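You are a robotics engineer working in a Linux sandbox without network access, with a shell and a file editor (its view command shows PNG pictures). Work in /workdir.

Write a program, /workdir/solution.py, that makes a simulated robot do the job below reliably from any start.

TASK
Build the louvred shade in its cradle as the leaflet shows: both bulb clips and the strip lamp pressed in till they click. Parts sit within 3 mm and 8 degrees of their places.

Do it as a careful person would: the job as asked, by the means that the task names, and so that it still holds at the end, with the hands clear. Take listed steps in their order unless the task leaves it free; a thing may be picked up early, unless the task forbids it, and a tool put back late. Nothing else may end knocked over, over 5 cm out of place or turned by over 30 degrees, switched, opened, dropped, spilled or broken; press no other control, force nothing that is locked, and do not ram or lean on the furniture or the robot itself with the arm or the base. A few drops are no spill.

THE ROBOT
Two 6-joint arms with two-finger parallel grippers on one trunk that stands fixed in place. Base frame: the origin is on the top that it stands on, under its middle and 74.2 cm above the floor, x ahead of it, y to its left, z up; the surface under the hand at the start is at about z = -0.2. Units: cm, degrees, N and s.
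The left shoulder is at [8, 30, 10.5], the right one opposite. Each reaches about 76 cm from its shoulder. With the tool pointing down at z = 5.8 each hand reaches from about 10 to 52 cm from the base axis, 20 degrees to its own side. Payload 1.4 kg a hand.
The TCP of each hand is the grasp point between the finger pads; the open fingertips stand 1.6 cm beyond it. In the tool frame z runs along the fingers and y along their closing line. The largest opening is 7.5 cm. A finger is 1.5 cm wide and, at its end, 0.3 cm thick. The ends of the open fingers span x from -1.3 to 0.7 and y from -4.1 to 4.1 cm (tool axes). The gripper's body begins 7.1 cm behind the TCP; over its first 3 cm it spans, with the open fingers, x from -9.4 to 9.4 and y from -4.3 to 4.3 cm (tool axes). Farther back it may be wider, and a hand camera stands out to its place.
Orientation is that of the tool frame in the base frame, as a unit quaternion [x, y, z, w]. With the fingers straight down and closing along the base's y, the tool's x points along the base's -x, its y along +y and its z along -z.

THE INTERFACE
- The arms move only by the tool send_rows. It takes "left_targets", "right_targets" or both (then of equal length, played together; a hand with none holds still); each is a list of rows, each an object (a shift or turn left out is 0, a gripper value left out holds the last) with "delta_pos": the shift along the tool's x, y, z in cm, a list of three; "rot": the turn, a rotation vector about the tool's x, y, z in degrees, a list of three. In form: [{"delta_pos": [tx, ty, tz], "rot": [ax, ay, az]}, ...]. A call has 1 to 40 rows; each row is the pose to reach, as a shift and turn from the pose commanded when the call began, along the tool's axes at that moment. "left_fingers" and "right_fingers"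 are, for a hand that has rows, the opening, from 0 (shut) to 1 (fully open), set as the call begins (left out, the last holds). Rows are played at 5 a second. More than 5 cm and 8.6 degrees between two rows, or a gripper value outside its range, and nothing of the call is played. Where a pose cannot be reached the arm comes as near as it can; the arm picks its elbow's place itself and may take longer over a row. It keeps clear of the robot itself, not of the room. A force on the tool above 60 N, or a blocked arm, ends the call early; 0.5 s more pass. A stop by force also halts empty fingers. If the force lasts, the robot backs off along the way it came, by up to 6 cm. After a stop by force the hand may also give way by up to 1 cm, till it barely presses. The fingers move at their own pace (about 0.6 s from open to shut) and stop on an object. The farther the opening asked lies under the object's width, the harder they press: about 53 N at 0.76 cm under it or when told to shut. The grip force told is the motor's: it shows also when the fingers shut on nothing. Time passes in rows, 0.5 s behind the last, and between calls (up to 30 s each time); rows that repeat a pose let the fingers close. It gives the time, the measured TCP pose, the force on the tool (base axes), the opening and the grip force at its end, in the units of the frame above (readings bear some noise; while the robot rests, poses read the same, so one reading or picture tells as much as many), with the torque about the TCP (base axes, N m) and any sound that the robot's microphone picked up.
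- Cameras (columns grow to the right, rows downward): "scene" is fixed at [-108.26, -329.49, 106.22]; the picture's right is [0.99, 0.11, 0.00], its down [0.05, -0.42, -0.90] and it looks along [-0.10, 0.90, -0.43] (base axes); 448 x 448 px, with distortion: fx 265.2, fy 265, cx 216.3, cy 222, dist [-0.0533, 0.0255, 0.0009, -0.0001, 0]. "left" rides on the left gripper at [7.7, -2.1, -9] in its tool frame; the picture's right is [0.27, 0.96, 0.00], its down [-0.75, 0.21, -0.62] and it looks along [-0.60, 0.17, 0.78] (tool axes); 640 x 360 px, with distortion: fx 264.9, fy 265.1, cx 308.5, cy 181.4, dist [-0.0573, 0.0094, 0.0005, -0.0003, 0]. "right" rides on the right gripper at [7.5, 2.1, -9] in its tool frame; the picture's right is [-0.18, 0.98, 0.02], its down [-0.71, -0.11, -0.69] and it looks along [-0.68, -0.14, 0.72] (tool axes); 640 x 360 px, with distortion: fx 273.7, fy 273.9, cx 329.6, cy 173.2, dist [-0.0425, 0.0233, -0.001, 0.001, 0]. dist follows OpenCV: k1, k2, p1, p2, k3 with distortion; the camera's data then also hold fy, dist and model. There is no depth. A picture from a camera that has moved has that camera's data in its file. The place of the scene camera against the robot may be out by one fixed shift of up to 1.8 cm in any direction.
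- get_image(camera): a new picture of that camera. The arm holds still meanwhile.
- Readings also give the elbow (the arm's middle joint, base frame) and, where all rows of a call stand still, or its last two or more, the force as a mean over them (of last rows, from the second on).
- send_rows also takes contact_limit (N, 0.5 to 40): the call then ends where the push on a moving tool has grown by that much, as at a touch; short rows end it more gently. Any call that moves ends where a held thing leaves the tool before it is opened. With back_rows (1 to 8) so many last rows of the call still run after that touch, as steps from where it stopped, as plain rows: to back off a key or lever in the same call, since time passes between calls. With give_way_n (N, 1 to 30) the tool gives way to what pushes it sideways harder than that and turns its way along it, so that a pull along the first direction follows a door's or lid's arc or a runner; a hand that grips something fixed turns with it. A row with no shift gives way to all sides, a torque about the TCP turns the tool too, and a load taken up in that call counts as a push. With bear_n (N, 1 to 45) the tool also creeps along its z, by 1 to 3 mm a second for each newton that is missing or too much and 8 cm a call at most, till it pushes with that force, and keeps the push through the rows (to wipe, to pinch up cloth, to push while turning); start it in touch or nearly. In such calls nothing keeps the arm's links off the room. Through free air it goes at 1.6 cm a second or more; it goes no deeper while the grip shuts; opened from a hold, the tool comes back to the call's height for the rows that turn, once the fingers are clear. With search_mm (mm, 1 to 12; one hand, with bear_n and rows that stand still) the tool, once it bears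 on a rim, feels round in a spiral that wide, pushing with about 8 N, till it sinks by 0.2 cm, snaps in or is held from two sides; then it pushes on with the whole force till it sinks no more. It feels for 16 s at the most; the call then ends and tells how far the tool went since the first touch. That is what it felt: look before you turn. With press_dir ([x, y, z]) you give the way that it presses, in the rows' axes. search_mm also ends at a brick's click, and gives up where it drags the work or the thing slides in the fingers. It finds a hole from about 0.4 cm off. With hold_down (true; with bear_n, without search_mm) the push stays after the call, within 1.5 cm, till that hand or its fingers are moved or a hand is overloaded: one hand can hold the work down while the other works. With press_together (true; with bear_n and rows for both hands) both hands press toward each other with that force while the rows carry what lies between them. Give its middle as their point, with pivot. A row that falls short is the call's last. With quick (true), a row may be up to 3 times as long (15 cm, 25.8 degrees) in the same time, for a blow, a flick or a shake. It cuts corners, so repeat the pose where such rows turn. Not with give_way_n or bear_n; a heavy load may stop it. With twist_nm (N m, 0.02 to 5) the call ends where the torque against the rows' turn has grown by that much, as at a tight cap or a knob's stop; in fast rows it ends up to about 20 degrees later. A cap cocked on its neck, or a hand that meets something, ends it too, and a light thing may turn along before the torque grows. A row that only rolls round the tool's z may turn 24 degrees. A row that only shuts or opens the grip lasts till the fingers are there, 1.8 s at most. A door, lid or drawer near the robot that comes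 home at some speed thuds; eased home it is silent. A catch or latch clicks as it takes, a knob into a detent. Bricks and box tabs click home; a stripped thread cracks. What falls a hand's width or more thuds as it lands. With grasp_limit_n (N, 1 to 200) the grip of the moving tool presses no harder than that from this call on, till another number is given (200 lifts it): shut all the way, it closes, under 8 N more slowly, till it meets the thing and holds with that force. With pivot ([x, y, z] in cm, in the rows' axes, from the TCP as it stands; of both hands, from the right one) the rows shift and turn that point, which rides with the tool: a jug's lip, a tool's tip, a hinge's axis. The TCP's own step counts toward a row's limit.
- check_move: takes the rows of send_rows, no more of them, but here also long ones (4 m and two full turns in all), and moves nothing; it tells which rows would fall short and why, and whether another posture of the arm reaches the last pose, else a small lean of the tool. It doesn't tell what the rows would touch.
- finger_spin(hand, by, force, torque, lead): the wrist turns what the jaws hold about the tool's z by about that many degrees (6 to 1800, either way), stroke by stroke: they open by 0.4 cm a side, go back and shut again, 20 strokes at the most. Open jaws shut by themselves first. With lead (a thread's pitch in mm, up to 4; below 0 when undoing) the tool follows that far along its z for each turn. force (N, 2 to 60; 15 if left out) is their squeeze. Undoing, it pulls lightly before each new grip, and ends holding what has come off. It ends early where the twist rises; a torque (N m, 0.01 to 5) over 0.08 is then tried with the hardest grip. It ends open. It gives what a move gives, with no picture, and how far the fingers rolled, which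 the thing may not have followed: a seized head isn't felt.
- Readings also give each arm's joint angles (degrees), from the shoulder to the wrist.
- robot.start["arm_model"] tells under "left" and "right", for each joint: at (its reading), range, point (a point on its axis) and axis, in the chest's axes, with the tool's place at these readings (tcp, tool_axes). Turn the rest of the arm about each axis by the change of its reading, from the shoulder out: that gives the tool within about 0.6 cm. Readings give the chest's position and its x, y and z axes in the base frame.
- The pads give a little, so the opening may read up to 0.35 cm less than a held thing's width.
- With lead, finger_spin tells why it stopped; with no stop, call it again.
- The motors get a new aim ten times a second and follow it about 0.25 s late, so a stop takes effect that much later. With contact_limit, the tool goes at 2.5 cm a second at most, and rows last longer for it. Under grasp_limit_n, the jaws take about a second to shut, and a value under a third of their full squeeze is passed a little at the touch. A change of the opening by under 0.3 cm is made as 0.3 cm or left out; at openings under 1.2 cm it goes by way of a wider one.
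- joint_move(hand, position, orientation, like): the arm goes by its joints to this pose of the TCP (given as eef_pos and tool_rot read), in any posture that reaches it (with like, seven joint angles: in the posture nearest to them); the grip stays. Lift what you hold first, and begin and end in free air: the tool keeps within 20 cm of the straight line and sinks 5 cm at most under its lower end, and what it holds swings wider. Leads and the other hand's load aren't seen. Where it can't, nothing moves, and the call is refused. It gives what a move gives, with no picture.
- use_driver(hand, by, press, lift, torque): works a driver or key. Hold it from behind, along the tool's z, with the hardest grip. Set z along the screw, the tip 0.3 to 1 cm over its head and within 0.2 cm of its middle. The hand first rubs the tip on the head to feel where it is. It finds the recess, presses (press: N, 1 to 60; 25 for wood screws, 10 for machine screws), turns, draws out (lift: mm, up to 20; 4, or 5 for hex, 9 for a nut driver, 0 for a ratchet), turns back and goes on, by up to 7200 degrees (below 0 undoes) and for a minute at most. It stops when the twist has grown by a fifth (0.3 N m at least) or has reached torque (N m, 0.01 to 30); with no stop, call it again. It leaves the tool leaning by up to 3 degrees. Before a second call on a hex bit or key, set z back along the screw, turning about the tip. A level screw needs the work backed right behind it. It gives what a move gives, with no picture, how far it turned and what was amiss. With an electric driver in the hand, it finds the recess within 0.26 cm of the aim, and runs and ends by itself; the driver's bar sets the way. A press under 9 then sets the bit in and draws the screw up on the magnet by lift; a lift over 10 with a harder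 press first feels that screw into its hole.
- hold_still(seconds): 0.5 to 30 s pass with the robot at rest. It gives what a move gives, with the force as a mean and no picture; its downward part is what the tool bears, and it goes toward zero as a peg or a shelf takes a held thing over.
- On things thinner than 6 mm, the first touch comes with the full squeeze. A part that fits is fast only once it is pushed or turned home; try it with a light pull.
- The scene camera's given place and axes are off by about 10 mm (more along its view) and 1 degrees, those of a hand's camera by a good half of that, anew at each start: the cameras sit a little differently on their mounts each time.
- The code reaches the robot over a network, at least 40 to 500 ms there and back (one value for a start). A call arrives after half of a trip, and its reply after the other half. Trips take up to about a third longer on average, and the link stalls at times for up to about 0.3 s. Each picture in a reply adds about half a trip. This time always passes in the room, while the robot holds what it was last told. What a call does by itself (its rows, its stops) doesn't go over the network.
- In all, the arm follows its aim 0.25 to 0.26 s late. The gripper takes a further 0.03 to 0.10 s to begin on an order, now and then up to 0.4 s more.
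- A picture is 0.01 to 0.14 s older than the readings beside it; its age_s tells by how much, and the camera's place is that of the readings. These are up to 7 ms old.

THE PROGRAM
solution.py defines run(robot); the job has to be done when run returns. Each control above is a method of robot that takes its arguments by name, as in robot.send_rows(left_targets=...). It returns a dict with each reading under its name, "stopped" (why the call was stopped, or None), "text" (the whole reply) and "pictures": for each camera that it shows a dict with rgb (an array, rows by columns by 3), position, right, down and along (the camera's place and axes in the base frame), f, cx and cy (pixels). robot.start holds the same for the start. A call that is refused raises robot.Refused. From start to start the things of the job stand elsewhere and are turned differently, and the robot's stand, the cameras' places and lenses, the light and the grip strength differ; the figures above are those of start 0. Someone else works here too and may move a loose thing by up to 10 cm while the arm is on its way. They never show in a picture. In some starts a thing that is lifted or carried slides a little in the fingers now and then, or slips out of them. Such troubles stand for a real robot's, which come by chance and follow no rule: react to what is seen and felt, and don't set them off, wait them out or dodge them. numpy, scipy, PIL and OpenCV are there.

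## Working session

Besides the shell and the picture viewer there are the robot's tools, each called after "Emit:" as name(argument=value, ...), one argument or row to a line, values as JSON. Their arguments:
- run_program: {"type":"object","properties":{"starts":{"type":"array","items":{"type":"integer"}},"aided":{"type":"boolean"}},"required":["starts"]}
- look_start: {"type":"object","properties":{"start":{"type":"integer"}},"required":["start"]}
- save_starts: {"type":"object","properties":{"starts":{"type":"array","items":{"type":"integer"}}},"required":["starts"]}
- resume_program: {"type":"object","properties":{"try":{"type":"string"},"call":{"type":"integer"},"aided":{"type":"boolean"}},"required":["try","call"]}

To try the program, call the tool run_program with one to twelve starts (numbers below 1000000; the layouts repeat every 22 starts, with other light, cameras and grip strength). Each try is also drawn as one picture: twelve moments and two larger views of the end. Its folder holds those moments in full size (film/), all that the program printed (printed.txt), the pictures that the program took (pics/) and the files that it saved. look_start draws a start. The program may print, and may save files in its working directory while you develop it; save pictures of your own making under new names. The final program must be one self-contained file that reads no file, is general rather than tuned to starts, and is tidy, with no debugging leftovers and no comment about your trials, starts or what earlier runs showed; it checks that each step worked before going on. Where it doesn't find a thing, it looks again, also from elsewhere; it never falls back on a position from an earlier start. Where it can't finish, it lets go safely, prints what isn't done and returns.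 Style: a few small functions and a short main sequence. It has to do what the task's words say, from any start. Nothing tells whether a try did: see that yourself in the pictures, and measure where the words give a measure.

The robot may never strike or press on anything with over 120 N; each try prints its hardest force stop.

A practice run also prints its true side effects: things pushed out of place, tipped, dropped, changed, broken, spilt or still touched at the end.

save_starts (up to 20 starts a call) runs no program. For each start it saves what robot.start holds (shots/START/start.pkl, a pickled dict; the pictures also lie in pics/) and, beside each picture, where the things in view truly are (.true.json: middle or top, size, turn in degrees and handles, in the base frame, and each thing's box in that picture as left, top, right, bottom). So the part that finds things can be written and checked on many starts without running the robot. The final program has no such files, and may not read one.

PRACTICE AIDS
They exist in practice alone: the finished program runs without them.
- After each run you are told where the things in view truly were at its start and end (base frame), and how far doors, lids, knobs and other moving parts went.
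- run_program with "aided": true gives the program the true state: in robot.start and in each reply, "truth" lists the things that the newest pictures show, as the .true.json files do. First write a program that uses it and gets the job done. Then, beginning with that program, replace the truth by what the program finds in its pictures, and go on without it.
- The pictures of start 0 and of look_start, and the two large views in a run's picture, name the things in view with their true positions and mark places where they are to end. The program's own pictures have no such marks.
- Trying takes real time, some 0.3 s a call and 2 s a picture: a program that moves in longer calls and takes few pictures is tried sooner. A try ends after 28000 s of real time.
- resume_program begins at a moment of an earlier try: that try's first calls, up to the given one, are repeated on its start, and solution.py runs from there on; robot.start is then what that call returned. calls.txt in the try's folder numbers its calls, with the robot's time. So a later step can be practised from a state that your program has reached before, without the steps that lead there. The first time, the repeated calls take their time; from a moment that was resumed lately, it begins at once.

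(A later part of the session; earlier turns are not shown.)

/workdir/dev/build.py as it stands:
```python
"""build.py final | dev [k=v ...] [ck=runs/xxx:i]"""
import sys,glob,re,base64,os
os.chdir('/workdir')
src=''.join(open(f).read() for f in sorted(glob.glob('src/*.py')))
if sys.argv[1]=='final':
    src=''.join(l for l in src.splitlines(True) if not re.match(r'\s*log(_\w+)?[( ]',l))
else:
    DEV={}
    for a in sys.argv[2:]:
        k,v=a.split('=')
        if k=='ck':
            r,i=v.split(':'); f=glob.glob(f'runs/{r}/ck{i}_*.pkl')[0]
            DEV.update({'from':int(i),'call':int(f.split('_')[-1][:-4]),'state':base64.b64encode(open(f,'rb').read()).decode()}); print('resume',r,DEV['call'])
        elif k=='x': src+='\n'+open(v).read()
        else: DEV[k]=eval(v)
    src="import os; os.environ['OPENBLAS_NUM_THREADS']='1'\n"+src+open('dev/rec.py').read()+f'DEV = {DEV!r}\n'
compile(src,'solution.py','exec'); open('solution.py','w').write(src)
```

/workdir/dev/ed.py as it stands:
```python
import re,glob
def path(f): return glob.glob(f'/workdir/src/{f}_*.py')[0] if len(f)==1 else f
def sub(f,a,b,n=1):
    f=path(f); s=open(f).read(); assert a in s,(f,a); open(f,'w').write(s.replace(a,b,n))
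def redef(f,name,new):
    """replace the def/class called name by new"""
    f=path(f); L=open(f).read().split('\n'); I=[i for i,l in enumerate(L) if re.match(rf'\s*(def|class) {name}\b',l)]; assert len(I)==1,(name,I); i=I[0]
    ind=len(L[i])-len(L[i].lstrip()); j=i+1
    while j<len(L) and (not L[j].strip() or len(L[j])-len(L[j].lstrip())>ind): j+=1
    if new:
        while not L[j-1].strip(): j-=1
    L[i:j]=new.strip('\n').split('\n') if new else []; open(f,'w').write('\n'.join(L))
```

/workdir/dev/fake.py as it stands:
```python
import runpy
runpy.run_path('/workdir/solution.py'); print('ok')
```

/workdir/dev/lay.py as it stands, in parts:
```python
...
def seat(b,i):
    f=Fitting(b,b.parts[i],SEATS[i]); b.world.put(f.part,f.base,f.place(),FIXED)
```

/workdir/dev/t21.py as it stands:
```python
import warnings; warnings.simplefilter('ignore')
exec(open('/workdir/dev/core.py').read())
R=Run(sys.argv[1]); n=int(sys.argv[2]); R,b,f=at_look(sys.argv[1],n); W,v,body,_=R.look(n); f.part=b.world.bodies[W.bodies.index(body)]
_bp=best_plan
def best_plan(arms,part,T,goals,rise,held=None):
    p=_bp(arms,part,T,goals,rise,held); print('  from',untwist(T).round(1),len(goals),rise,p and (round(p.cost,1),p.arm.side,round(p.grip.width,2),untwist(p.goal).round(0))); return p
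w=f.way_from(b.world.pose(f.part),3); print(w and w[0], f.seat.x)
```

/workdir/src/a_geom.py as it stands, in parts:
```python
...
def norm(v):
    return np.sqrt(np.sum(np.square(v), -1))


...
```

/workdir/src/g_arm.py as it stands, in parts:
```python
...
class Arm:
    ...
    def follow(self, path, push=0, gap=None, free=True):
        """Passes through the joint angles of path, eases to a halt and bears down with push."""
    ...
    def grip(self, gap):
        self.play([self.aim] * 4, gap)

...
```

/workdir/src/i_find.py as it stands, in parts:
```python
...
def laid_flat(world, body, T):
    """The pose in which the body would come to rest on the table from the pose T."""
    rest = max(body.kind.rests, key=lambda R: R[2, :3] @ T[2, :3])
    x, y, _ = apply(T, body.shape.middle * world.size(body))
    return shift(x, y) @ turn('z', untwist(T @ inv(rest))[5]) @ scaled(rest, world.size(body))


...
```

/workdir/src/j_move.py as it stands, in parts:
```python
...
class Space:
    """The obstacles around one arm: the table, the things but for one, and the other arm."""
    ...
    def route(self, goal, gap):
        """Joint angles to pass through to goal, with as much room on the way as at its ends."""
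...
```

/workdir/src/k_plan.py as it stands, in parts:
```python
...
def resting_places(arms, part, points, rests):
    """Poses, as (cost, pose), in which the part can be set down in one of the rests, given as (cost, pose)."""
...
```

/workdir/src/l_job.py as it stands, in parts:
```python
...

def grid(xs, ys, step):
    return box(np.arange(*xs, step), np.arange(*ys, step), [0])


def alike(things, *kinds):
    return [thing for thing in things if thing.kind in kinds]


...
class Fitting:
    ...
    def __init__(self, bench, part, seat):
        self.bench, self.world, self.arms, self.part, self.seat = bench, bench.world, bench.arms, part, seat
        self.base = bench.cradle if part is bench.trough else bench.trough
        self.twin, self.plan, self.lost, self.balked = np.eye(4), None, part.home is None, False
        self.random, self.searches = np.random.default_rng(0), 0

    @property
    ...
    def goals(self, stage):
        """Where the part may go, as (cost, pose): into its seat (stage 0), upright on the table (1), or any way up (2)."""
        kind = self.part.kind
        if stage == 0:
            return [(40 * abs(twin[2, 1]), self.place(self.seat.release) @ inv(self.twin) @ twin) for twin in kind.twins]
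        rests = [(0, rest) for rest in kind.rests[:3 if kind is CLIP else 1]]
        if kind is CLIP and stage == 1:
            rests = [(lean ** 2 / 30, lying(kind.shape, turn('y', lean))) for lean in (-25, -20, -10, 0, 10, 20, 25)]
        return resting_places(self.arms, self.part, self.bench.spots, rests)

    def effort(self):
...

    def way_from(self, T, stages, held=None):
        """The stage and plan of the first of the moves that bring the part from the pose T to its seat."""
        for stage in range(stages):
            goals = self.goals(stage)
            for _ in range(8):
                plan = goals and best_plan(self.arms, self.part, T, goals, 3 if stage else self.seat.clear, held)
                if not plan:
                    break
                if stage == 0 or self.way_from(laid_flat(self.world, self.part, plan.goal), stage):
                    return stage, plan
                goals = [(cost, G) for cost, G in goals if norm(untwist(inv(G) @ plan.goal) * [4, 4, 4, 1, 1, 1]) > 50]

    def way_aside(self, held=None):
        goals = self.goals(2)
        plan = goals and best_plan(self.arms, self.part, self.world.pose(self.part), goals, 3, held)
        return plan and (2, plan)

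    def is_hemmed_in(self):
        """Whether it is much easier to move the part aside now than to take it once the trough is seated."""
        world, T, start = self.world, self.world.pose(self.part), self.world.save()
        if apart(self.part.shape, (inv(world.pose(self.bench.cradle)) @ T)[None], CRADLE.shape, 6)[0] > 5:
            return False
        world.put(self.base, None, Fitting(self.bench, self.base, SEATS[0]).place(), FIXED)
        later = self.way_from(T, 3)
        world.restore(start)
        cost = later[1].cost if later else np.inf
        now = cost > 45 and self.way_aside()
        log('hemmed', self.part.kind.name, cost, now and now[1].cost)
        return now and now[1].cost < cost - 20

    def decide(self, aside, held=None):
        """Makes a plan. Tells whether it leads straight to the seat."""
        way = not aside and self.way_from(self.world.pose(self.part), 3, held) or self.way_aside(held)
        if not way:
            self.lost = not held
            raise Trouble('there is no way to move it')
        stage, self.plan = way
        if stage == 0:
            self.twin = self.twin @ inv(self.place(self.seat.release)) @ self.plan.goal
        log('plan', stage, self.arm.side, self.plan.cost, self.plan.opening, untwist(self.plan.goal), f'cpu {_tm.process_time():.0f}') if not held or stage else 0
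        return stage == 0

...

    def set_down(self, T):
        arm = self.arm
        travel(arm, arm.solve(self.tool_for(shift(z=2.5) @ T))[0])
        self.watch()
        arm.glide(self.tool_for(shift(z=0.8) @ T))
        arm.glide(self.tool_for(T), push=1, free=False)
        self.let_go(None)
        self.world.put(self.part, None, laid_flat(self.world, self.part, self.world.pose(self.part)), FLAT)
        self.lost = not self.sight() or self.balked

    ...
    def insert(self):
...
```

```bash
cd /workdir && cat > /tmp/e10.py <<'EOF'
import sys; sys.path.insert(0,'dev')
from ed import *
redef('l','way_from','''
    def way_from(self, T, stages, held=None):
        """The shortest way that brings the part from the pose T to its seat; or None."""
        for stage in range(stages):
            goals, ways = self.goals(stage), []
            for _ in range(8):
                plan = goals and best_plan(self.arms, self.part, T, goals, 3 if stage else self.seat.clear, held)
                if not plan:
                    break
                if stage == 0:
                    return Way(plan.cost, 0, plan)
                rest = self.way_from(laid_flat(self.world, self.part, plan.goal), stage)
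                ways += [Way(plan.cost + rest.cost, stage, plan)] if rest else []
                if rest and rest.cost < 36 * (rest.stage + 1):
                    break
                goals = other_than(goals, plan.goal, 50)
            if ways:
                return min(ways, key=lambda way: way.cost)
''')
sub('l',"        return plan and (2, plan)","        return plan and Way(plan.cost, 2, plan)")
sub('l',"later[1].cost","later.plan.cost"); sub('l',"now and now[1].cost)","now and now.cost)"); sub('l',"now[1].cost <","now.cost <")
sub('l',"        stage, self.plan = way\n","        _, stage, self.plan = way\n")
sub('l',"        return resting_places(self.arms, self.part, self.bench.spots, rests)\n","""        goals = resting_places(self.arms, self.part, self.bench.spots, rests)
        for T in self.stops:
            goals = other_than(goals, T, 15)
        return goals
""")
sub('l',"        self.random, self.searches = np.random.default_rng(0), 0\n","        self.random, self.searches, self.stops = np.random.default_rng(0), 0, []\n")
sub('l',"""    def set_down(self, T):
        arm = self.arm
""","""    def set_down(self, T):
        arm = self.arm
        self.stops.append(T)
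""")
sub('l',"def alike(things","""def other_than(goals, T, distance):
    \"\"\"Those of the goals that lie farther than the distance from the pose T, where 1 cm counts as 4 degrees.\"\"\"
    return [(cost, G) for cost, G in goals if np.linalg.norm((G - T) * [41, 41, 41, 4]) > distance]


def alike(things""")
sub('l',"\n\n\ndef grid(","""
# Moves that end in the seat: their cost in all, and the kind of goal and the plan of the first.
Way = collections.namedtuple('Way', 'cost stage plan')


def grid(""")
EOF
python /tmp/e10.py; time python dev/t21.py 021_start13 193 | cut -c1-170 | head -30; python dev/t21.py 021_start13 163 | cut -c1-170 | tail -8
```

```text
  from [ 22.9 -11.3   0.8  91.3  51.8 -91.3] 2 6.5 None
  from [ 22.9 -11.3   0.8  91.3  51.8 -91.3] 3360 3 None
  from [ 22.9 -11.3   0.8  91.3  51.8 -91.3] 1440 3 (np.float64(12.8), 'right', np.float64(2.62), array([ 23., -11.,   1.,  91.,  52., -91.]))
  from [ 23.  -11.1   0.8  90.7  52.4 -90.7] 2 6.5 None
  from [ 23.  -11.1   0.8  90.7  52.4 -90.7] 3360 3 (np.float64(63.0), 'right', np.float64(2.62), array([ 20., -24.,   0.,  10.,  18., -59.]))
  from [ 20.4 -24.5   0.    0.    0.  -59.4] 2 6.5 (np.float64(29.7), 'right', np.float64(2.62), array([36.,  8.,  1., -0.,  0., 95.]))
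  from [ 22.9 -11.3   0.8  91.3  51.8 -91.3] 1369 3 (np.float64(14.4), 'right', np.float64(2.62), array([  24.,  -12.,    1., -127.,    0.,  127.]))
  from [  23.7  -12.3    0.8 -127.3    0.   127.3] 2 6.5 None
  from [  23.7  -12.3    0.8 -127.3    0.   127.3] 3360 3 (np.float64(39.2), 'right', np.float64(2.62), array([ 19.,  -7.,   0., -10.,   6., 120.]))
  from [ 18.8  -6.5   0.    0.    0.  119.6] 2 6.5 (np.float64(15.3), 'left', np.float64(2.62), array([36.,  8.,  1., -0.,  0., 95.]))
68.87783481538037 11.0
  from [ 21.4  -8.1   0.8  46.7  80.9 -46.7] 2 6.5 None
  from [ 21.4  -8.1   0.8  46.7  80.9 -46.7] 3360 3 (np.float64(47.0), 'right', np.float64(2.62), array([ 20., -24.,   0.,   5.,   9., -60.]))
  from [ 20.4 -24.5   0.    0.    0.  -59.8] 2 6.5 (np.float64(29.8), 'right', np.float64(2.62), array([36.,  8.,  1., -0.,  0., 95.]))
  from [ 46.7 -11.7   0.8  85.9  56.8 -85.9] 1346 3 (np.float64(23.4), 'right', np.float64(2.62), array([  24.,  -15.,    1., -127.,    0.,  127.]))
  from [  23.9  -15.2    0.8 -127.3    0.   127.3] 2 6.5 None
  from [  23.9  -15.2    0.8 -127.3    0.   127.3] 3360 3 (np.float64(44.0), 'right', np.float64(2.62), array([ 19.,  -7.,   0., -10.,   6., 120.]))
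  from [ 18.8  -6.5   0.    0.    0.  119.6] 2 6.5 (np.float64(15.3), 'left', np.float64(2.62), array([36.,  8.,  1., -0.,  0., 95.]))
82.63219794224145 11.0
real	0m1.784s
user	0m1.722s
sys	0m0.063s
```

```bash
cd /workdir && cat > /tmp/e11.py <<'EOF'
import sys; sys.path.insert(0,'dev')
from ed import *
redef('j','travel','''
def travel(arm, goal, gap=None):
    """Moves the arm to the joint angles goal. The fingers open to gap on the way, but shut only there."""
    opens = gap is not None and gap > arm.gap + 0.1
    if abs(goal - arm.q).max() > 1 or opens:
        arm.follow(Space(arm).route(goal, gap if opens else arm.gap), gap=gap if opens else None)
    if gap is not None and gap < arm.gap - 0.25:
        arm.grip(gap)
''')
EOF
python /tmp/e11.py; for r in runs/01[6-9]* runs/021*; do t=$(awk '/===/{k=$4} /TROUBLE/{s=$0; sub(/^[0-9]+ TROUBLE /,"",s); if(n++<3) printf "%s %s: %s | ", $1,k,substr(s,1,22)}' $r/log.txt); [ -n "$t" ] && echo "${r##*/} $t"; done | cut -c1-190; ls shots | wc -l; python - <<'EOF'
import json,glob,numpy as np
for s in sorted(map(int,[d.split('/')[1] for d in glob.glob('shots/*')])):
    P={}
    for f in glob.glob(f'shots/{s}/pics/*.true.json'):
        J=json.load(open(f)); J=J if isinstance(J,list) else J.get('things',J)
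        for t in J:
            if 'louvre' in t['name'] or 'cheek' in t['name']: P[tuple(t.get('centre') or t.get('middle'))]=t
    if len(P)<5: print(s,'few',end='; '); continue
    C=np.array(list(P)); yaw=np.radians(np.median([(t.get('yaw',t.get('turn'))+90)%180-90 for t in P.values()])); y=C[:,:2]@[-np.sin(yaw),np.cos(yaw)]; y-=np.median(y)
    if abs(y).max()>.4: print(s,y.round(1),end='; ')
EOF
```

```text
017_start4 85 : it is not where it was | 203 clip: it is not where it was | 519 louvre: it does not go in | 
017_start5 153 clip: it is not where it was | 
017_start6 90 reflector: it is not where it was | 580 louvre: it does not go in | 
017_start8 287 lamp: stopped in row 9 (righ | 514 lamp: it does not go in | 516 lamp: the trough is not in i | 
018_start2 234 clip: the arm fell short | 240 clip: the arm fell short | 246 clip: the arm fell short | 
018_start4 96 trough: the cradle is not in i | 98 trough: the cradle is not in i | 99 trough: the cradle is not in i | 
018_start7 138 clip: it is not where it was | 
018_start8 194 clip: it is not where it was | 
018_start9 159 trough: it does not go in | 240 reflector: the trough is not in i | 254 reflector: the trough is not in i | 
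019_start11 80 : the fingers missed it | 
019_start13 119 reflector: stopped in row 4 (righ | 119 reflector: there is no way to mov | 176 reflector: the fingers missed it | 
019_start2 246 clip: the arm fell short | 649 louvre: it is not in its seat | 
019_start4 86 : it is not where it was | 223 clip: it is not where it was | 739 louvre: it does not go in | 
019_start9 152 clip: there is no way to mov | 
021_start16 407 cheek: the trough is not in i | 581 cheek: it does not go in | 746 cheek: it does not go in | 
021_start17 200 clip: the fingers missed it | 
021_start19 144 clip: there is no way to mov | 441 louvre: it is not where it was | 455 louvre: there is no way to mov | 
27
12 few; 16 [-0.1 -0.1 -0.1  0.   0.   0.   1.4 -0. ]; 20 [ 0.1 -0.   0.  -0.  -0.1  0.   1.2 -0.1]; 34 few; 
```

```bash
cd /workdir && grep -n -A8 "^def travel" src/j_move.py && python dev/build.py dev troubles=7 && python dev/fake.py
```

```text
59:def travel(arm, goal, gap=None):
60-    """Moves the arm to the joint angles goal. The fingers open to gap on the way, but shut only there."""
61-    opens = gap is not None and gap > arm.gap + 0.1
62-    if abs(goal - arm.q).max() > 1 or opens:
63-        arm.follow(Space(arm).route(goal, gap if opens else arm.gap), gap=gap if opens else None)
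64-    if gap is not None and gap < arm.gap - 0.25:
65-        arm.grip(gap)
66-
67-
ok
```

Emit:
run_program(
  starts=[13,16,19,0,1,15],
  aided=true,
)

```text
start 13: the program ran to its end; ended at 1089 s after 560 calls; force stops 0; side effects: none; picture: runs/022_start13/film.png
truly, at the start (base frame, cm): slotted trough middle [26.5, 30.2, 2.3], turned 94.0 degrees; brass louvre middle [35.2, -26.2, 1.3], turned 5.0 degrees; brass louvre middle [38.2, -25.9, 1.3], turned 5.0 degrees; brass louvre middle [41.0, -25.6, 1.3], turned 5.0 degrees; brass louvre middle [43.7, -25.4, 1.3], turned 5.0 degrees; brass louvre middle [46.7, -25.1, 1.3], turned 5.0 degrees; brass louvre middle [49.4, -24.8, 1.3], turned 5.0 degrees; walnut end cheek middle [52.4, -24.5, 3.1], turned 5.0 degrees; bulb clip middle [46.4, -13.0, 0.4], turned 122.0 degrees; strip lamp middle [47.9, 2.2, 1.7], turned -85.0 degrees; dimmer packet middle [27.6, -43.2, 5.0], turned -59.0 degrees; white spares box inner wall middle [40.4, -48.1, -0.3], turned to 0.0 degrees (shut 90.0, open 0.0); white spares box wall top middle [40.2, -50.7, -0.3], turned to 0.0 degrees (shut 90.0, open 0.0); white spares box front wall middle [40.0, -53.4, -0.3], turned to -0.0 degrees (shut 90.0, open 0.0); white spares box left front ear middle [53.0, -54.0, -0.3], turned to -0.0 degrees (shut 90.0, open 0.0); leaflet middle [61.6, 3.5, 12.8], turned -85.0 degrees
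truly, at the end (base frame, cm): slotted trough middle [36.6, -2.0, 3.4], turned 95.0 degrees; reflector strip middle [36.6, -2.0, 1.7], turned 95.0 degrees; brass louvre middle [37.0, -6.6, 5.8], turned 95.0 degrees; brass louvre middle [36.7, -3.6, 5.8], turned 95.0 degrees; brass louvre middle [37.3, -9.7, 5.8], turned 95.0 degrees; brass louvre middle [36.4, -0.5, 5.8], turned -85.0 degrees; brass louvre middle [35.8, 5.5, 5.8], turned 95.0 degrees; brass louvre middle [36.1, 2.6, 5.8], turned 95.0 degrees; walnut end cheek middle [35.4, 10.4, 4.3], turned -85.0 degrees; walnut end cheek middle [37.7, -14.5, 4.3], turned 95.0 degrees; bulb clip middle [37.6, -12.5, 2.6], turned -86.0 degrees; bulb clip middle [35.6, 8.4, 2.6], turned -84.0 degrees; strip lamp middle [36.6, -2.0, 3.1], turned -85.0 degrees; dimmer packet middle [27.6, -43.2, 5.0], turned -59.0 degrees; white spares box inner wall middle [40.4, -48.1, -0.3], turned to 0.0 degrees (shut 90.0, open 0.0); white spares box wall top middle [40.2, -50.7, -0.3], turned to 0.0 degrees (shut 90.0, open 0.0)
truly, parts that move: white spares box inner wall turns from 90 (shut) to 0 (open) degrees: 0 at the start, 0 to 0 on the way, 0 at the end; white spares box wall top turns from 90 (shut) to 0 (open) degrees: 0 at the start, 0 to 0 on the way, 0 at the end; white spares box front wall turns from 90 (shut) to 0 (open) degrees: -0 at the start, -0 to -0 on the way, -0 at the end; white spares box left front ear turns from 90 (shut) to 0 (open) degrees: -0 at the start, -0 to -0 on the way, -0 at the end; white spares box right side turns from 90 (shut) to 0 (open) degrees: 0 at the start, 0 to 0 on the way, 0 at the end; white spares box right front ear turns from 90 (shut) to 0 (open) degrees: -0 at the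 start, -0 to -0 on the way, -0 at the end; white spares box right back ear turns from 90 (shut) to 0 (open) degrees: 0 at the start, 0 to 0 on the way, 0 at the end; white spares box back wall turns from 90 (shut) to 0 (open) degrees: -0 at the start, -0 to -0 on the way, -0 at the end
clip: it is not where it was
The shade is built.

start 16: the program ran to its end; ended at 952 s after 502 calls; force stops 0; side effects: none; picture: runs/022_start16/film.png
truly, at the start (base frame, cm): slotted trough middle [30.2, 26.2, 2.1], turned 71.0 degrees; reflector strip middle [18.7, -5.9, 0.0], turned -47.0 degrees; brass louvre middle [34.4, -29.2, 1.2], turned 2.0 degrees; brass louvre middle [37.4, -29.1, 1.2], turned 2.0 degrees; brass louvre middle [40.4, -29.0, 1.2], turned 2.0 degrees; brass louvre middle [43.2, -28.8, 1.2], turned 2.0 degrees; brass louvre middle [46.3, -28.7, 1.2], turned 2.0 degrees; brass louvre middle [49.1, -28.6, 1.2], turned 2.0 degrees; walnut end cheek middle [31.3, -27.8, 3.0], turned 3.0 degrees; walnut end cheek middle [52.1, -28.5, 3.0], turned 2.0 degrees; strip lamp middle [48.7, -1.6, 1.5], turned -88.0 degrees; dimmer packet middle [36.1, -43.8, 0.7], turned -42.0 degrees; white spares box inner wall middle [32.9, -53.9, -0.5], turned to 0.0 degrees (shut 90.0, open 0.0); white spares box wall top middle [33.0, -56.5, -0.5], turned to 0.0 degrees (shut 90.0, open 0.0); white spares box left front ear middle [46.1, -58.6, -0.5], turned to -0.0 degrees (shut 90.0, open 0.0); white spares box front wall middle [33.1, -59.2, -0.5], turned to -0.0 degrees (shut 90.0, open 0.0)
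truly, at the end (base frame, cm): slotted trough middle [37.2, -5.0, 3.3], turned -88.0 degrees; brass louvre middle [37.3, -9.8, 5.8], turned 92.0 degrees; brass louvre middle [37.5, -12.9, 5.8], turned 92.0 degrees; brass louvre middle [37.0, -0.3, 5.8], turned 92.0 degrees; brass louvre middle [37.1, -3.4, 5.8], turned 92.0 degrees; brass louvre middle [36.9, 2.9, 5.8], turned 92.0 degrees; brass louvre middle [37.2, -6.6, 5.8], turned 92.0 degrees; walnut end cheek middle [36.7, 7.9, 4.2], turned -88.0 degrees; walnut end cheek middle [37.7, -18.0, 4.2], turned 93.0 degrees; strip lamp middle [37.2, -5.0, 3.0], turned -88.0 degrees; dimmer packet middle [36.1, -43.8, 0.7], turned -42.0 degrees; white spares box inner wall middle [32.9, -53.9, -0.5], turned to 0.0 degrees (shut 90.0, open 0.0); white spares box wall top middle [33.0, -56.5, -0.5], turned to 0.0 degrees (shut 90.0, open 0.0); white spares box front wall middle [33.1, -59.2, -0.5], turned to -0.0 degrees (shut 90.0, open 0.0); white spares box left front ear middle [46.1, -58.6, -0.5], turned to -0.0 degrees (shut 90.0, open 0.0); white spares box right side middle [20.4, -68.6, -0.5], turned to 0.0 degrees (shut 90.0, open 0.0)
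truly, parts that move: white spares box inner wall turns from 90 (shut) to 0 (open) degrees: 0 at the start, 0 to 0 on the way, 0 at the end; white spares box wall top turns from 90 (shut) to 0 (open) degrees: 0 at the start, 0 to 0 on the way, 0 at the end; white spares box left front ear turns from 90 (shut) to 0 (open) degrees: -0 at the start, -0 to -0 on the way, -0 at the end; white spares box front wall turns from 90 (shut) to 0 (open) degrees: -0 at the start, -0 to -0 on the way, -0 at the end; white spares box right side turns from 90 (shut) to 0 (open) degrees: 0 at the start, 0 to 0 on the way, 0 at the end; white spares box right front ear turns from 90 (shut) to 0 (open) degrees: -0 at the start, -0 to -0 on the way, -0 at the end; white spares box left side turns from 90 (shut) to 0 (open) degrees: 0 at the start, 0 to 0 on the way, 0 at the end; white spares box back wall turns from 90 (shut) to 0 (open) degrees: -0 at the start, -0 to -0 on the way, -0 at the end
The shade is built.

start 19: the program ran to its end; ended at 2211 s after 1014 calls; force stops 0; side effects: tr louvre1 is still touched; picture: runs/022_start19/film.png
truly, at the start (base frame, cm): slotted trough middle [29.9, 22.5, 2.0], turned 2.0 degrees; brass louvre middle [35.8, -28.4, 1.1], turned 3.0 degrees; brass louvre middle [38.9, -28.2, 1.1], turned 3.0 degrees; brass louvre middle [42.0, -28.1, 1.1], turned 3.0 degrees; brass louvre middle [44.8, -28.0, 1.1], turned 3.0 degrees; brass louvre middle [48.0, -27.8, 1.1], turned 3.0 degrees; brass louvre middle [50.9, -27.7, 1.1], turned 3.0 degrees; walnut end cheek middle [32.8, -28.5, 2.9], turned 3.0 degrees; walnut end cheek middle [54.0, -27.6, 2.9], turned 3.0 degrees; bulb clip middle [49.5, -17.8, 0.1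], turned 158.0 degrees; strip lamp middle [50.3, -0.7, 1.5], turned -87.0 degrees; dimmer packet middle [34.8, -42.6, 0.6], turned 25.0 degrees; white spares box inner wall middle [34.5, -55.4, -0.6], turned to 0.0 degrees (shut 90.0, open 0.0); white spares box wall top middle [34.4, -58.0, -0.6], turned to 0.0 degrees (shut 90.0, open 0.0); white spares box front wall middle [34.3, -60.7, -0.6], turned to -0.0 degrees (shut 90.0, open 0.0); white spares box left front ear middle [47.3, -60.9, -0.6], turned to -0.0 degrees (shut 90.0, open 0.0)
truly, at the end (base frame, cm): slotted trough middle [38.9, -4.2, 3.2], turned -87.0 degrees; reflector strip middle [38.8, -4.1, 1.4], turned 93.0 degrees; brass louvre middle [35.8, -28.4, 1.1], turned 3.0 degrees; brass louvre middle [38.8, -2.4, 7.5], turned -87.0 degrees; brass louvre middle [42.0, -28.1, 1.1], turned 3.0 degrees; brass louvre middle [44.8, -28.0, 1.1], turned 3.0 degrees; brass louvre middle [38.4, 3.8, 5.8], turned 93.0 degrees; brass louvre middle [38.6, 0.6, 5.8], turned 93.0 degrees; walnut end cheek middle [38.2, 9.0, 4.2], turned 92.0 degrees; walnut end cheek middle [39.4, -17.4, 4.2], turned 93.0 degrees; bulb clip middle [38.4, 6.9, 2.4], turned 93.0 degrees; bulb clip middle [39.4, -15.3, 2.4], turned 93.0 degrees; strip lamp middle [38.9, -4.2, 2.9], turned -87.0 degrees; leaflet middle [64.8, 0.3, 12.5], turned -87.0 degrees; dimmer packet middle [34.8, -42.6, 0.6], turned 25.0 degrees
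truly, parts that move: white spares box inner wall turns from 90 (shut) to 0 (open) degrees: 0 at the start, 0 to 0 on the way, 0 at the end; white spares box wall top turns from 90 (shut) to 0 (open) degrees: 0 at the start, 0 to 0 on the way, 0 at the end; white spares box front wall turns from 90 (shut) to 0 (open) degrees: -0 at the start, -0 to -0 on the way, -0 at the end; white spares box left front ear turns from 90 (shut) to 0 (open) degrees: -0 at the start, -0 to -0 on the way, -0 at the end; white spares box right side turns from 90 (shut) to 0 (open) degrees: 0 at the start, 0 to 0 on the way, 0 at the end; white spares box right front ear turns from 90 (shut) to 0 (open) degrees: -0 at the start, -0 to -0 on the way, -0 at the end; white spares box left side turns from 90 (shut) to 0 (open) degrees: 0 at the start, 0 to 0 on the way, 0 at the end; white spares box right back ear turns from 90 (shut) to 0 (open) degrees: 0 at the start, 0 to 0 on the way, 0 at the end
clip: there is no way to move it
clip: the arm fell short
clip: the fingers missed it
louvre: it does not go in
louvre: it does not go in
louvre: it does not go in
louvre: it does not go in
louvre: it does not go in
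too many troubles

start 0: the program ran to its end; ended at 1631 s after 889 calls; force stops 0; side effects: none; picture: runs/022_start0/film.png
truly, at the start (base frame, cm): slotted trough middle [27.1, 20.4, 2.5], turned 53.0 degrees; brass louvre middle [34.6, -26.3, 1.6], turned 5.0 degrees; brass louvre middle [37.6, -26.0, 1.6], turned 5.0 degrees; brass louvre middle [40.6, -25.8, 1.6], turned 5.0 degrees; brass louvre middle [43.5, -25.5, 1.6], turned 5.0 degrees; brass louvre middle [46.4, -25.3, 1.6], turned 5.0 degrees; brass louvre middle [49.2, -25.1, 1.6], turned 5.0 degrees; walnut end cheek middle [31.7, -26.5, 3.4], turned 5.0 degrees; walnut end cheek middle [52.2, -24.8, 3.4], turned 5.0 degrees; bulb clip middle [39.5, -36.1, 0.6], turned 39.0 degrees; strip lamp middle [47.8, 1.9, 1.9], turned -85.0 degrees; dimmer packet middle [29.0, -39.8, 1.1], turned -47.0 degrees; white spares box inner wall middle [41.5, -52.7, -0.1], turned to 0.0 degrees (shut 90.0, open 0.0); white spares box wall top middle [40.6, -55.2, -0.1], turned to 0.0 degrees (shut 90.0, open 0.0); white spares box front wall middle [39.7, -57.7, -0.1], turned to -0.0 degrees (shut 90.0, open 0.0); leaflet middle [61.2, 3.8, 13.0], turned -85.0 degrees
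truly, at the end (base frame, cm): slotted trough middle [36.5, -1.9, 3.7], turned -86.0 degrees; brass louvre middle [36.8, -6.6, 6.2], turned 94.0 degrees; brass louvre middle [36.7, -3.5, 6.2], turned 95.0 degrees; brass louvre middle [37.1, -9.7, 6.2], turned 95.0 degrees; brass louvre middle [36.1, 2.7, 6.2], turned 94.0 degrees; brass louvre middle [35.9, 5.9, 6.2], turned 94.0 degrees; brass louvre middle [36.4, -0.3, 6.2], turned 94.0 degrees; walnut end cheek middle [35.5, 10.8, 4.5], turned -85.0 degrees; walnut end cheek middle [37.5, -14.7, 4.5], turned 95.0 degrees; dimmer packet middle [29.0, -39.8, 1.1], turned -47.0 degrees; white spares box inner wall middle [41.5, -52.7, -0.1], turned to 0.0 degrees (shut 90.0, open 0.0); white spares box wall top middle [40.6, -55.2, -0.1], turned to 0.0 degrees (shut 90.0, open 0.0); white spares box front wall middle [39.7, -57.7, -0.1], turned to -0.0 degrees (shut 90.0, open 0.0); white spares box middle [36.4, -66.1, -0.1], turned 159.0 degrees; white spares box left front ear middle [51.9, -62.1, -0.1], turned to -0.0 degrees (shut 90.0, open 0.0); white spares box back wall middle [33.2, -74.6, -0.1], turned to -0.0 degrees (shut 90.0, open 0.0)
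truly, parts that move: white spares box inner wall turns from 90 (shut) to 0 (open) degrees: 0 at the start, 0 to 0 on the way, 0 at the end; white spares box wall top turns from 90 (shut) to 0 (open) degrees: 0 at the start, 0 to 0 on the way, 0 at the end; white spares box front wall turns from 90 (shut) to 0 (open) degrees: -0 at the start, -0 to -0 on the way, -0 at the end; white spares box left front ear turns from 90 (shut) to 0 (open) degrees: -0 at the start, -0 to -0 on the way, -0 at the end; white spares box right front ear turns from 90 (shut) to 0 (open) degrees: -0 at the start, -0 to -0 on the way, -0 at the end; white spares box right side turns from 90 (shut) to 0 (open) degrees: 0 at the start, 0 to 0 on the way, 0 at the end; white spares box back wall turns from 90 (shut) to 0 (open) degrees: -0 at the start, -0 to -0 on the way, -0 at the end; white spares box right back ear turns from 90 (shut) to 0 (open) degrees: 0 at the start, 0 to 0 on the way, 0 at the end
clip: it found no way there; nothing moved
clip: it is not where it was
clip: it does not go in
clip: it does not go in
clip: there is no way to move it
The shade is built.

start 1: the program ran to its end; ended at 1032 s after 563 calls; force stops 0; side effects: none; picture: runs/022_start1/film.png
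truly, at the start (base frame, cm): slotted trough middle [28.6, 21.9, 2.1], turned -160.0 degrees; brass louvre middle [36.6, -26.2, 1.2], turned 6.0 degrees; brass louvre middle [39.3, -25.9, 1.2], turned 6.0 degrees; brass louvre middle [42.1, -25.6, 1.2], turned 6.0 degrees; brass louvre middle [44.9, -25.3, 1.2], turned 6.0 degrees; brass louvre middle [47.6, -25.0, 1.2], turned 6.0 degrees; brass louvre middle [50.4, -24.7, 1.2], turned 6.0 degrees; walnut end cheek middle [33.7, -26.5, 2.9], turned 6.0 degrees; walnut end cheek middle [53.1, -24.4, 2.9], turned 6.0 degrees; strip lamp middle [48.6, 2.3, 1.6], turned -84.0 degrees; dimmer packet middle [31.3, -38.8, 0.8], turned -37.0 degrees; white spares box right front ear middle [31.1, -52.4, -0.4], turned to -0.0 degrees (shut 90.0, open 0.0); white spares box inner wall middle [44.9, -54.6, -0.4], turned to 0.0 degrees (shut 90.0, open 0.0); white spares box wall top middle [43.6, -56.9, -0.4], turned to 0.0 degrees (shut 90.0, open 0.0); white spares box front wall middle [42.2, -59.2, -0.4], turned to -0.0 degrees (shut 90.0, open 0.0); leaflet middle [62.6, 3.3, 12.7], turned -82.0 degrees
truly, at the end (base frame, cm): slotted trough middle [37.3, -1.9, 3.2], turned 96.0 degrees; brass louvre middle [37.7, -6.3, 5.6], turned 96.0 degrees; brass louvre middle [37.4, -3.4, 5.6], turned 96.0 degrees; brass louvre middle [38.0, -9.3, 5.6], turned 96.0 degrees; brass louvre middle [36.8, 2.5, 5.6], turned 96.0 degrees; brass louvre middle [36.5, 5.5, 5.6], turned 96.0 degrees; brass louvre middle [37.2, -0.5, 5.6], turned 96.0 degrees; walnut end cheek middle [36.0, 10.2, 4.0], turned 96.0 degrees; walnut end cheek middle [38.6, -14.0, 4.0], turned 96.0 degrees; strip lamp middle [37.3, -1.9, 2.9], turned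 -84.0 degrees; dimmer packet middle [31.3, -38.8, 0.8], turned -37.0 degrees; white spares box right front ear middle [31.1, -52.4, -0.4], turned to -0.0 degrees (shut 90.0, open 0.0); white spares box right side middle [26.4, -60.4, -0.4], turned to 0.0 degrees (shut 90.0, open 0.0); white spares box inner wall middle [44.9, -54.6, -0.4], turned to 0.0 degrees (shut 90.0, open 0.0); white spares box wall top middle [43.6, -56.9, -0.4], turned to 0.0 degrees (shut 90.0, open 0.0); white spares box front wall middle [42.2, -59.2, -0.4], turned to -0.0 degrees (shut 90.0, open 0.0)
truly, parts that move: white spares box right front ear turns from 90 (shut) to 0 (open) degrees: -0 at the start, -0 to -0 on the way, -0 at the end; white spares box inner wall turns from 90 (shut) to 0 (open) degrees: 0 at the start, 0 to 0 on the way, 0 at the end; white spares box wall top turns from 90 (shut) to 0 (open) degrees: 0 at the start, 0 to 0 on the way, 0 at the end; white spares box front wall turns from 90 (shut) to 0 (open) degrees: -0 at the start, -0 to -0 on the way, -0 at the end; white spares box right side turns from 90 (shut) to 0 (open) degrees: 0 at the start, 0 to 0 on the way, 0 at the end; white spares box back wall turns from 90 (shut) to 0 (open) degrees: -0 at the start, -0 to -0 on the way, -0 at the end; white spares box right back ear turns from 90 (shut) to 0 (open) degrees: 0 at the start, 0 to 0 on the way, 0 at the end; white spares box right lid wing turns from 90 (shut) to 0 (open) degrees: 0 at the start, 0 to 0 on the way, 0 at the end
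The shade is built.

start 15: the program ran to its end; ended at 1135 s after 509 calls; force stops 0; side effects: none; picture: runs/022_start15/film.png
truly, at the start (base frame, cm): slotted trough middle [34.5, 24.4, 2.5], turned 97.0 degrees; reflector strip middle [18.2, 1.4, 0.3], turned -97.0 degrees; brass louvre middle [32.3, -32.3, 1.5], turned -3.0 degrees; brass louvre middle [35.3, -32.4, 1.5], turned -3.0 degrees; brass louvre middle [38.4, -32.6, 1.5], turned -3.0 degrees; brass louvre middle [41.5, -32.7, 1.5], turned -3.0 degrees; walnut end cheek middle [22.8, -31.8, 3.4], turned -3.0 degrees; walnut end cheek middle [44.8, -32.9, 3.4], turned -3.0 degrees; strip lamp middle [42.9, -5.7, 1.9], turned -93.0 degrees; dimmer packet middle [27.0, -45.3, 1.0], turned 21.0 degrees; leaflet middle [56.9, -5.2, 12.8], turned -92.0 degrees; white spares box inner wall middle [26.2, -54.4, -0.3], turned to 0.0 degrees (shut 90.0, open 0.0); white spares box front wall middle [24.8, -59.6, -0.3], turned to -0.0 degrees (shut 90.0, open 0.0); white spares box left side middle [34.9, -71.7, -0.3], turned to 0.0 degrees (shut 90.0, open 0.0); white spares box middle [22.4, -68.3, -0.3], turned 164.0 degrees
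truly, at the end (base frame, cm): slotted trough middle [31.3, -8.1, 3.8], turned 87.0 degrees; brass louvre middle [31.0, -16.5, 6.4], turned 87.0 degrees; brass louvre middle [31.0, -13.2, 6.4], turned 87.0 degrees; brass louvre middle [31.4, -6.5, 6.4], turned 87.0 degrees; brass louvre middle [31.2, -9.8, 6.4], turned 87.0 degrees; brass louvre middle [31.7, 0.3, 6.4], turned 87.0 degrees; brass louvre middle [31.6, -3.1, 6.4], turned 87.0 degrees; walnut end cheek middle [30.7, -21.8, 4.7], turned 87.0 degrees; walnut end cheek middle [32.0, 5.5, 4.7], turned 87.0 degrees; strip lamp middle [31.3, -8.1, 3.4], turned -93.0 degrees; dimmer packet middle [27.0, -45.3, 1.0], turned 21.0 degrees; white spares box inner wall middle [26.2, -54.4, -0.3], turned to 0.0 degrees (shut 90.0, open 0.0); white spares box wall top middle [25.5, -57.0, -0.3], turned to 0.0 degrees (shut 90.0, open 0.0); white spares box front wall middle [24.8, -59.6, -0.3], turned to -0.0 degrees (shut 90.0, open 0.0); white spares box left front ear middle [37.4, -62.8, -0.3], turned to -0.0 degrees (shut 90.0, open 0.0); white spares box right side middle [9.9, -64.8, -0.3], turned to 0.0 degrees (shut 90.0, open 0.0)
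truly, parts that move: white spares box inner wall turns from 90 (shut) to 0 (open) degrees: 0 at the start, 0 to 0 on the way, 0 at the end; white spares box front wall turns from 90 (shut) to 0 (open) degrees: -0 at the start, -0 to -0 on the way, -0 at the end; white spares box left side turns from 90 (shut) to 0 (open) degrees: 0 at the start, 0 to 0 on the way, 0 at the end; white spares box right side turns from 90 (shut) to 0 (open) degrees: 0 at the start, 0 to 0 on the way, 0 at the end; white spares box right front ear turns from 90 (shut) to 0 (open) degrees: -0 at the start, -0 to -0 on the way, -0 at the end; white spares box wall top turns from 90 (shut) to 0 (open) degrees: 0 at the start, 0 to 0 on the way, 0 at the end; white spares box back wall turns from 90 (shut) to 0 (open) degrees: -0 at the start, -0 to -0 on the way, -0 at the end; white spares box lid turns from 90 (shut) to 0 (open) degrees: 0 at the start, 0 to 0 on the way, 0 at the end
The shade is built.
```

```bash
cd /workdir && ls && wc -l src/*.py && dev/q runs/022_start19 | head -20
```

```text
bak
dev
pics
runs
shots
solution.py
src
start0
   84 src/a_geom.py
  124 src/b_shapes.py
  106 src/c_parts.py
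   75 src/d_kin.py
   62 src/e_view.py
  267 src/f_world.py
  195 src/g_arm.py
   78 src/h_calib.py
  221 src/i_find.py
  107 src/j_move.py
   87 src/k_plan.py
  491 src/l_job.py
   13 src/m_main.py
 1910 total
022_start19 | r+ n1 x-.04 w.0 | r+ n1 x.01 w.1
```

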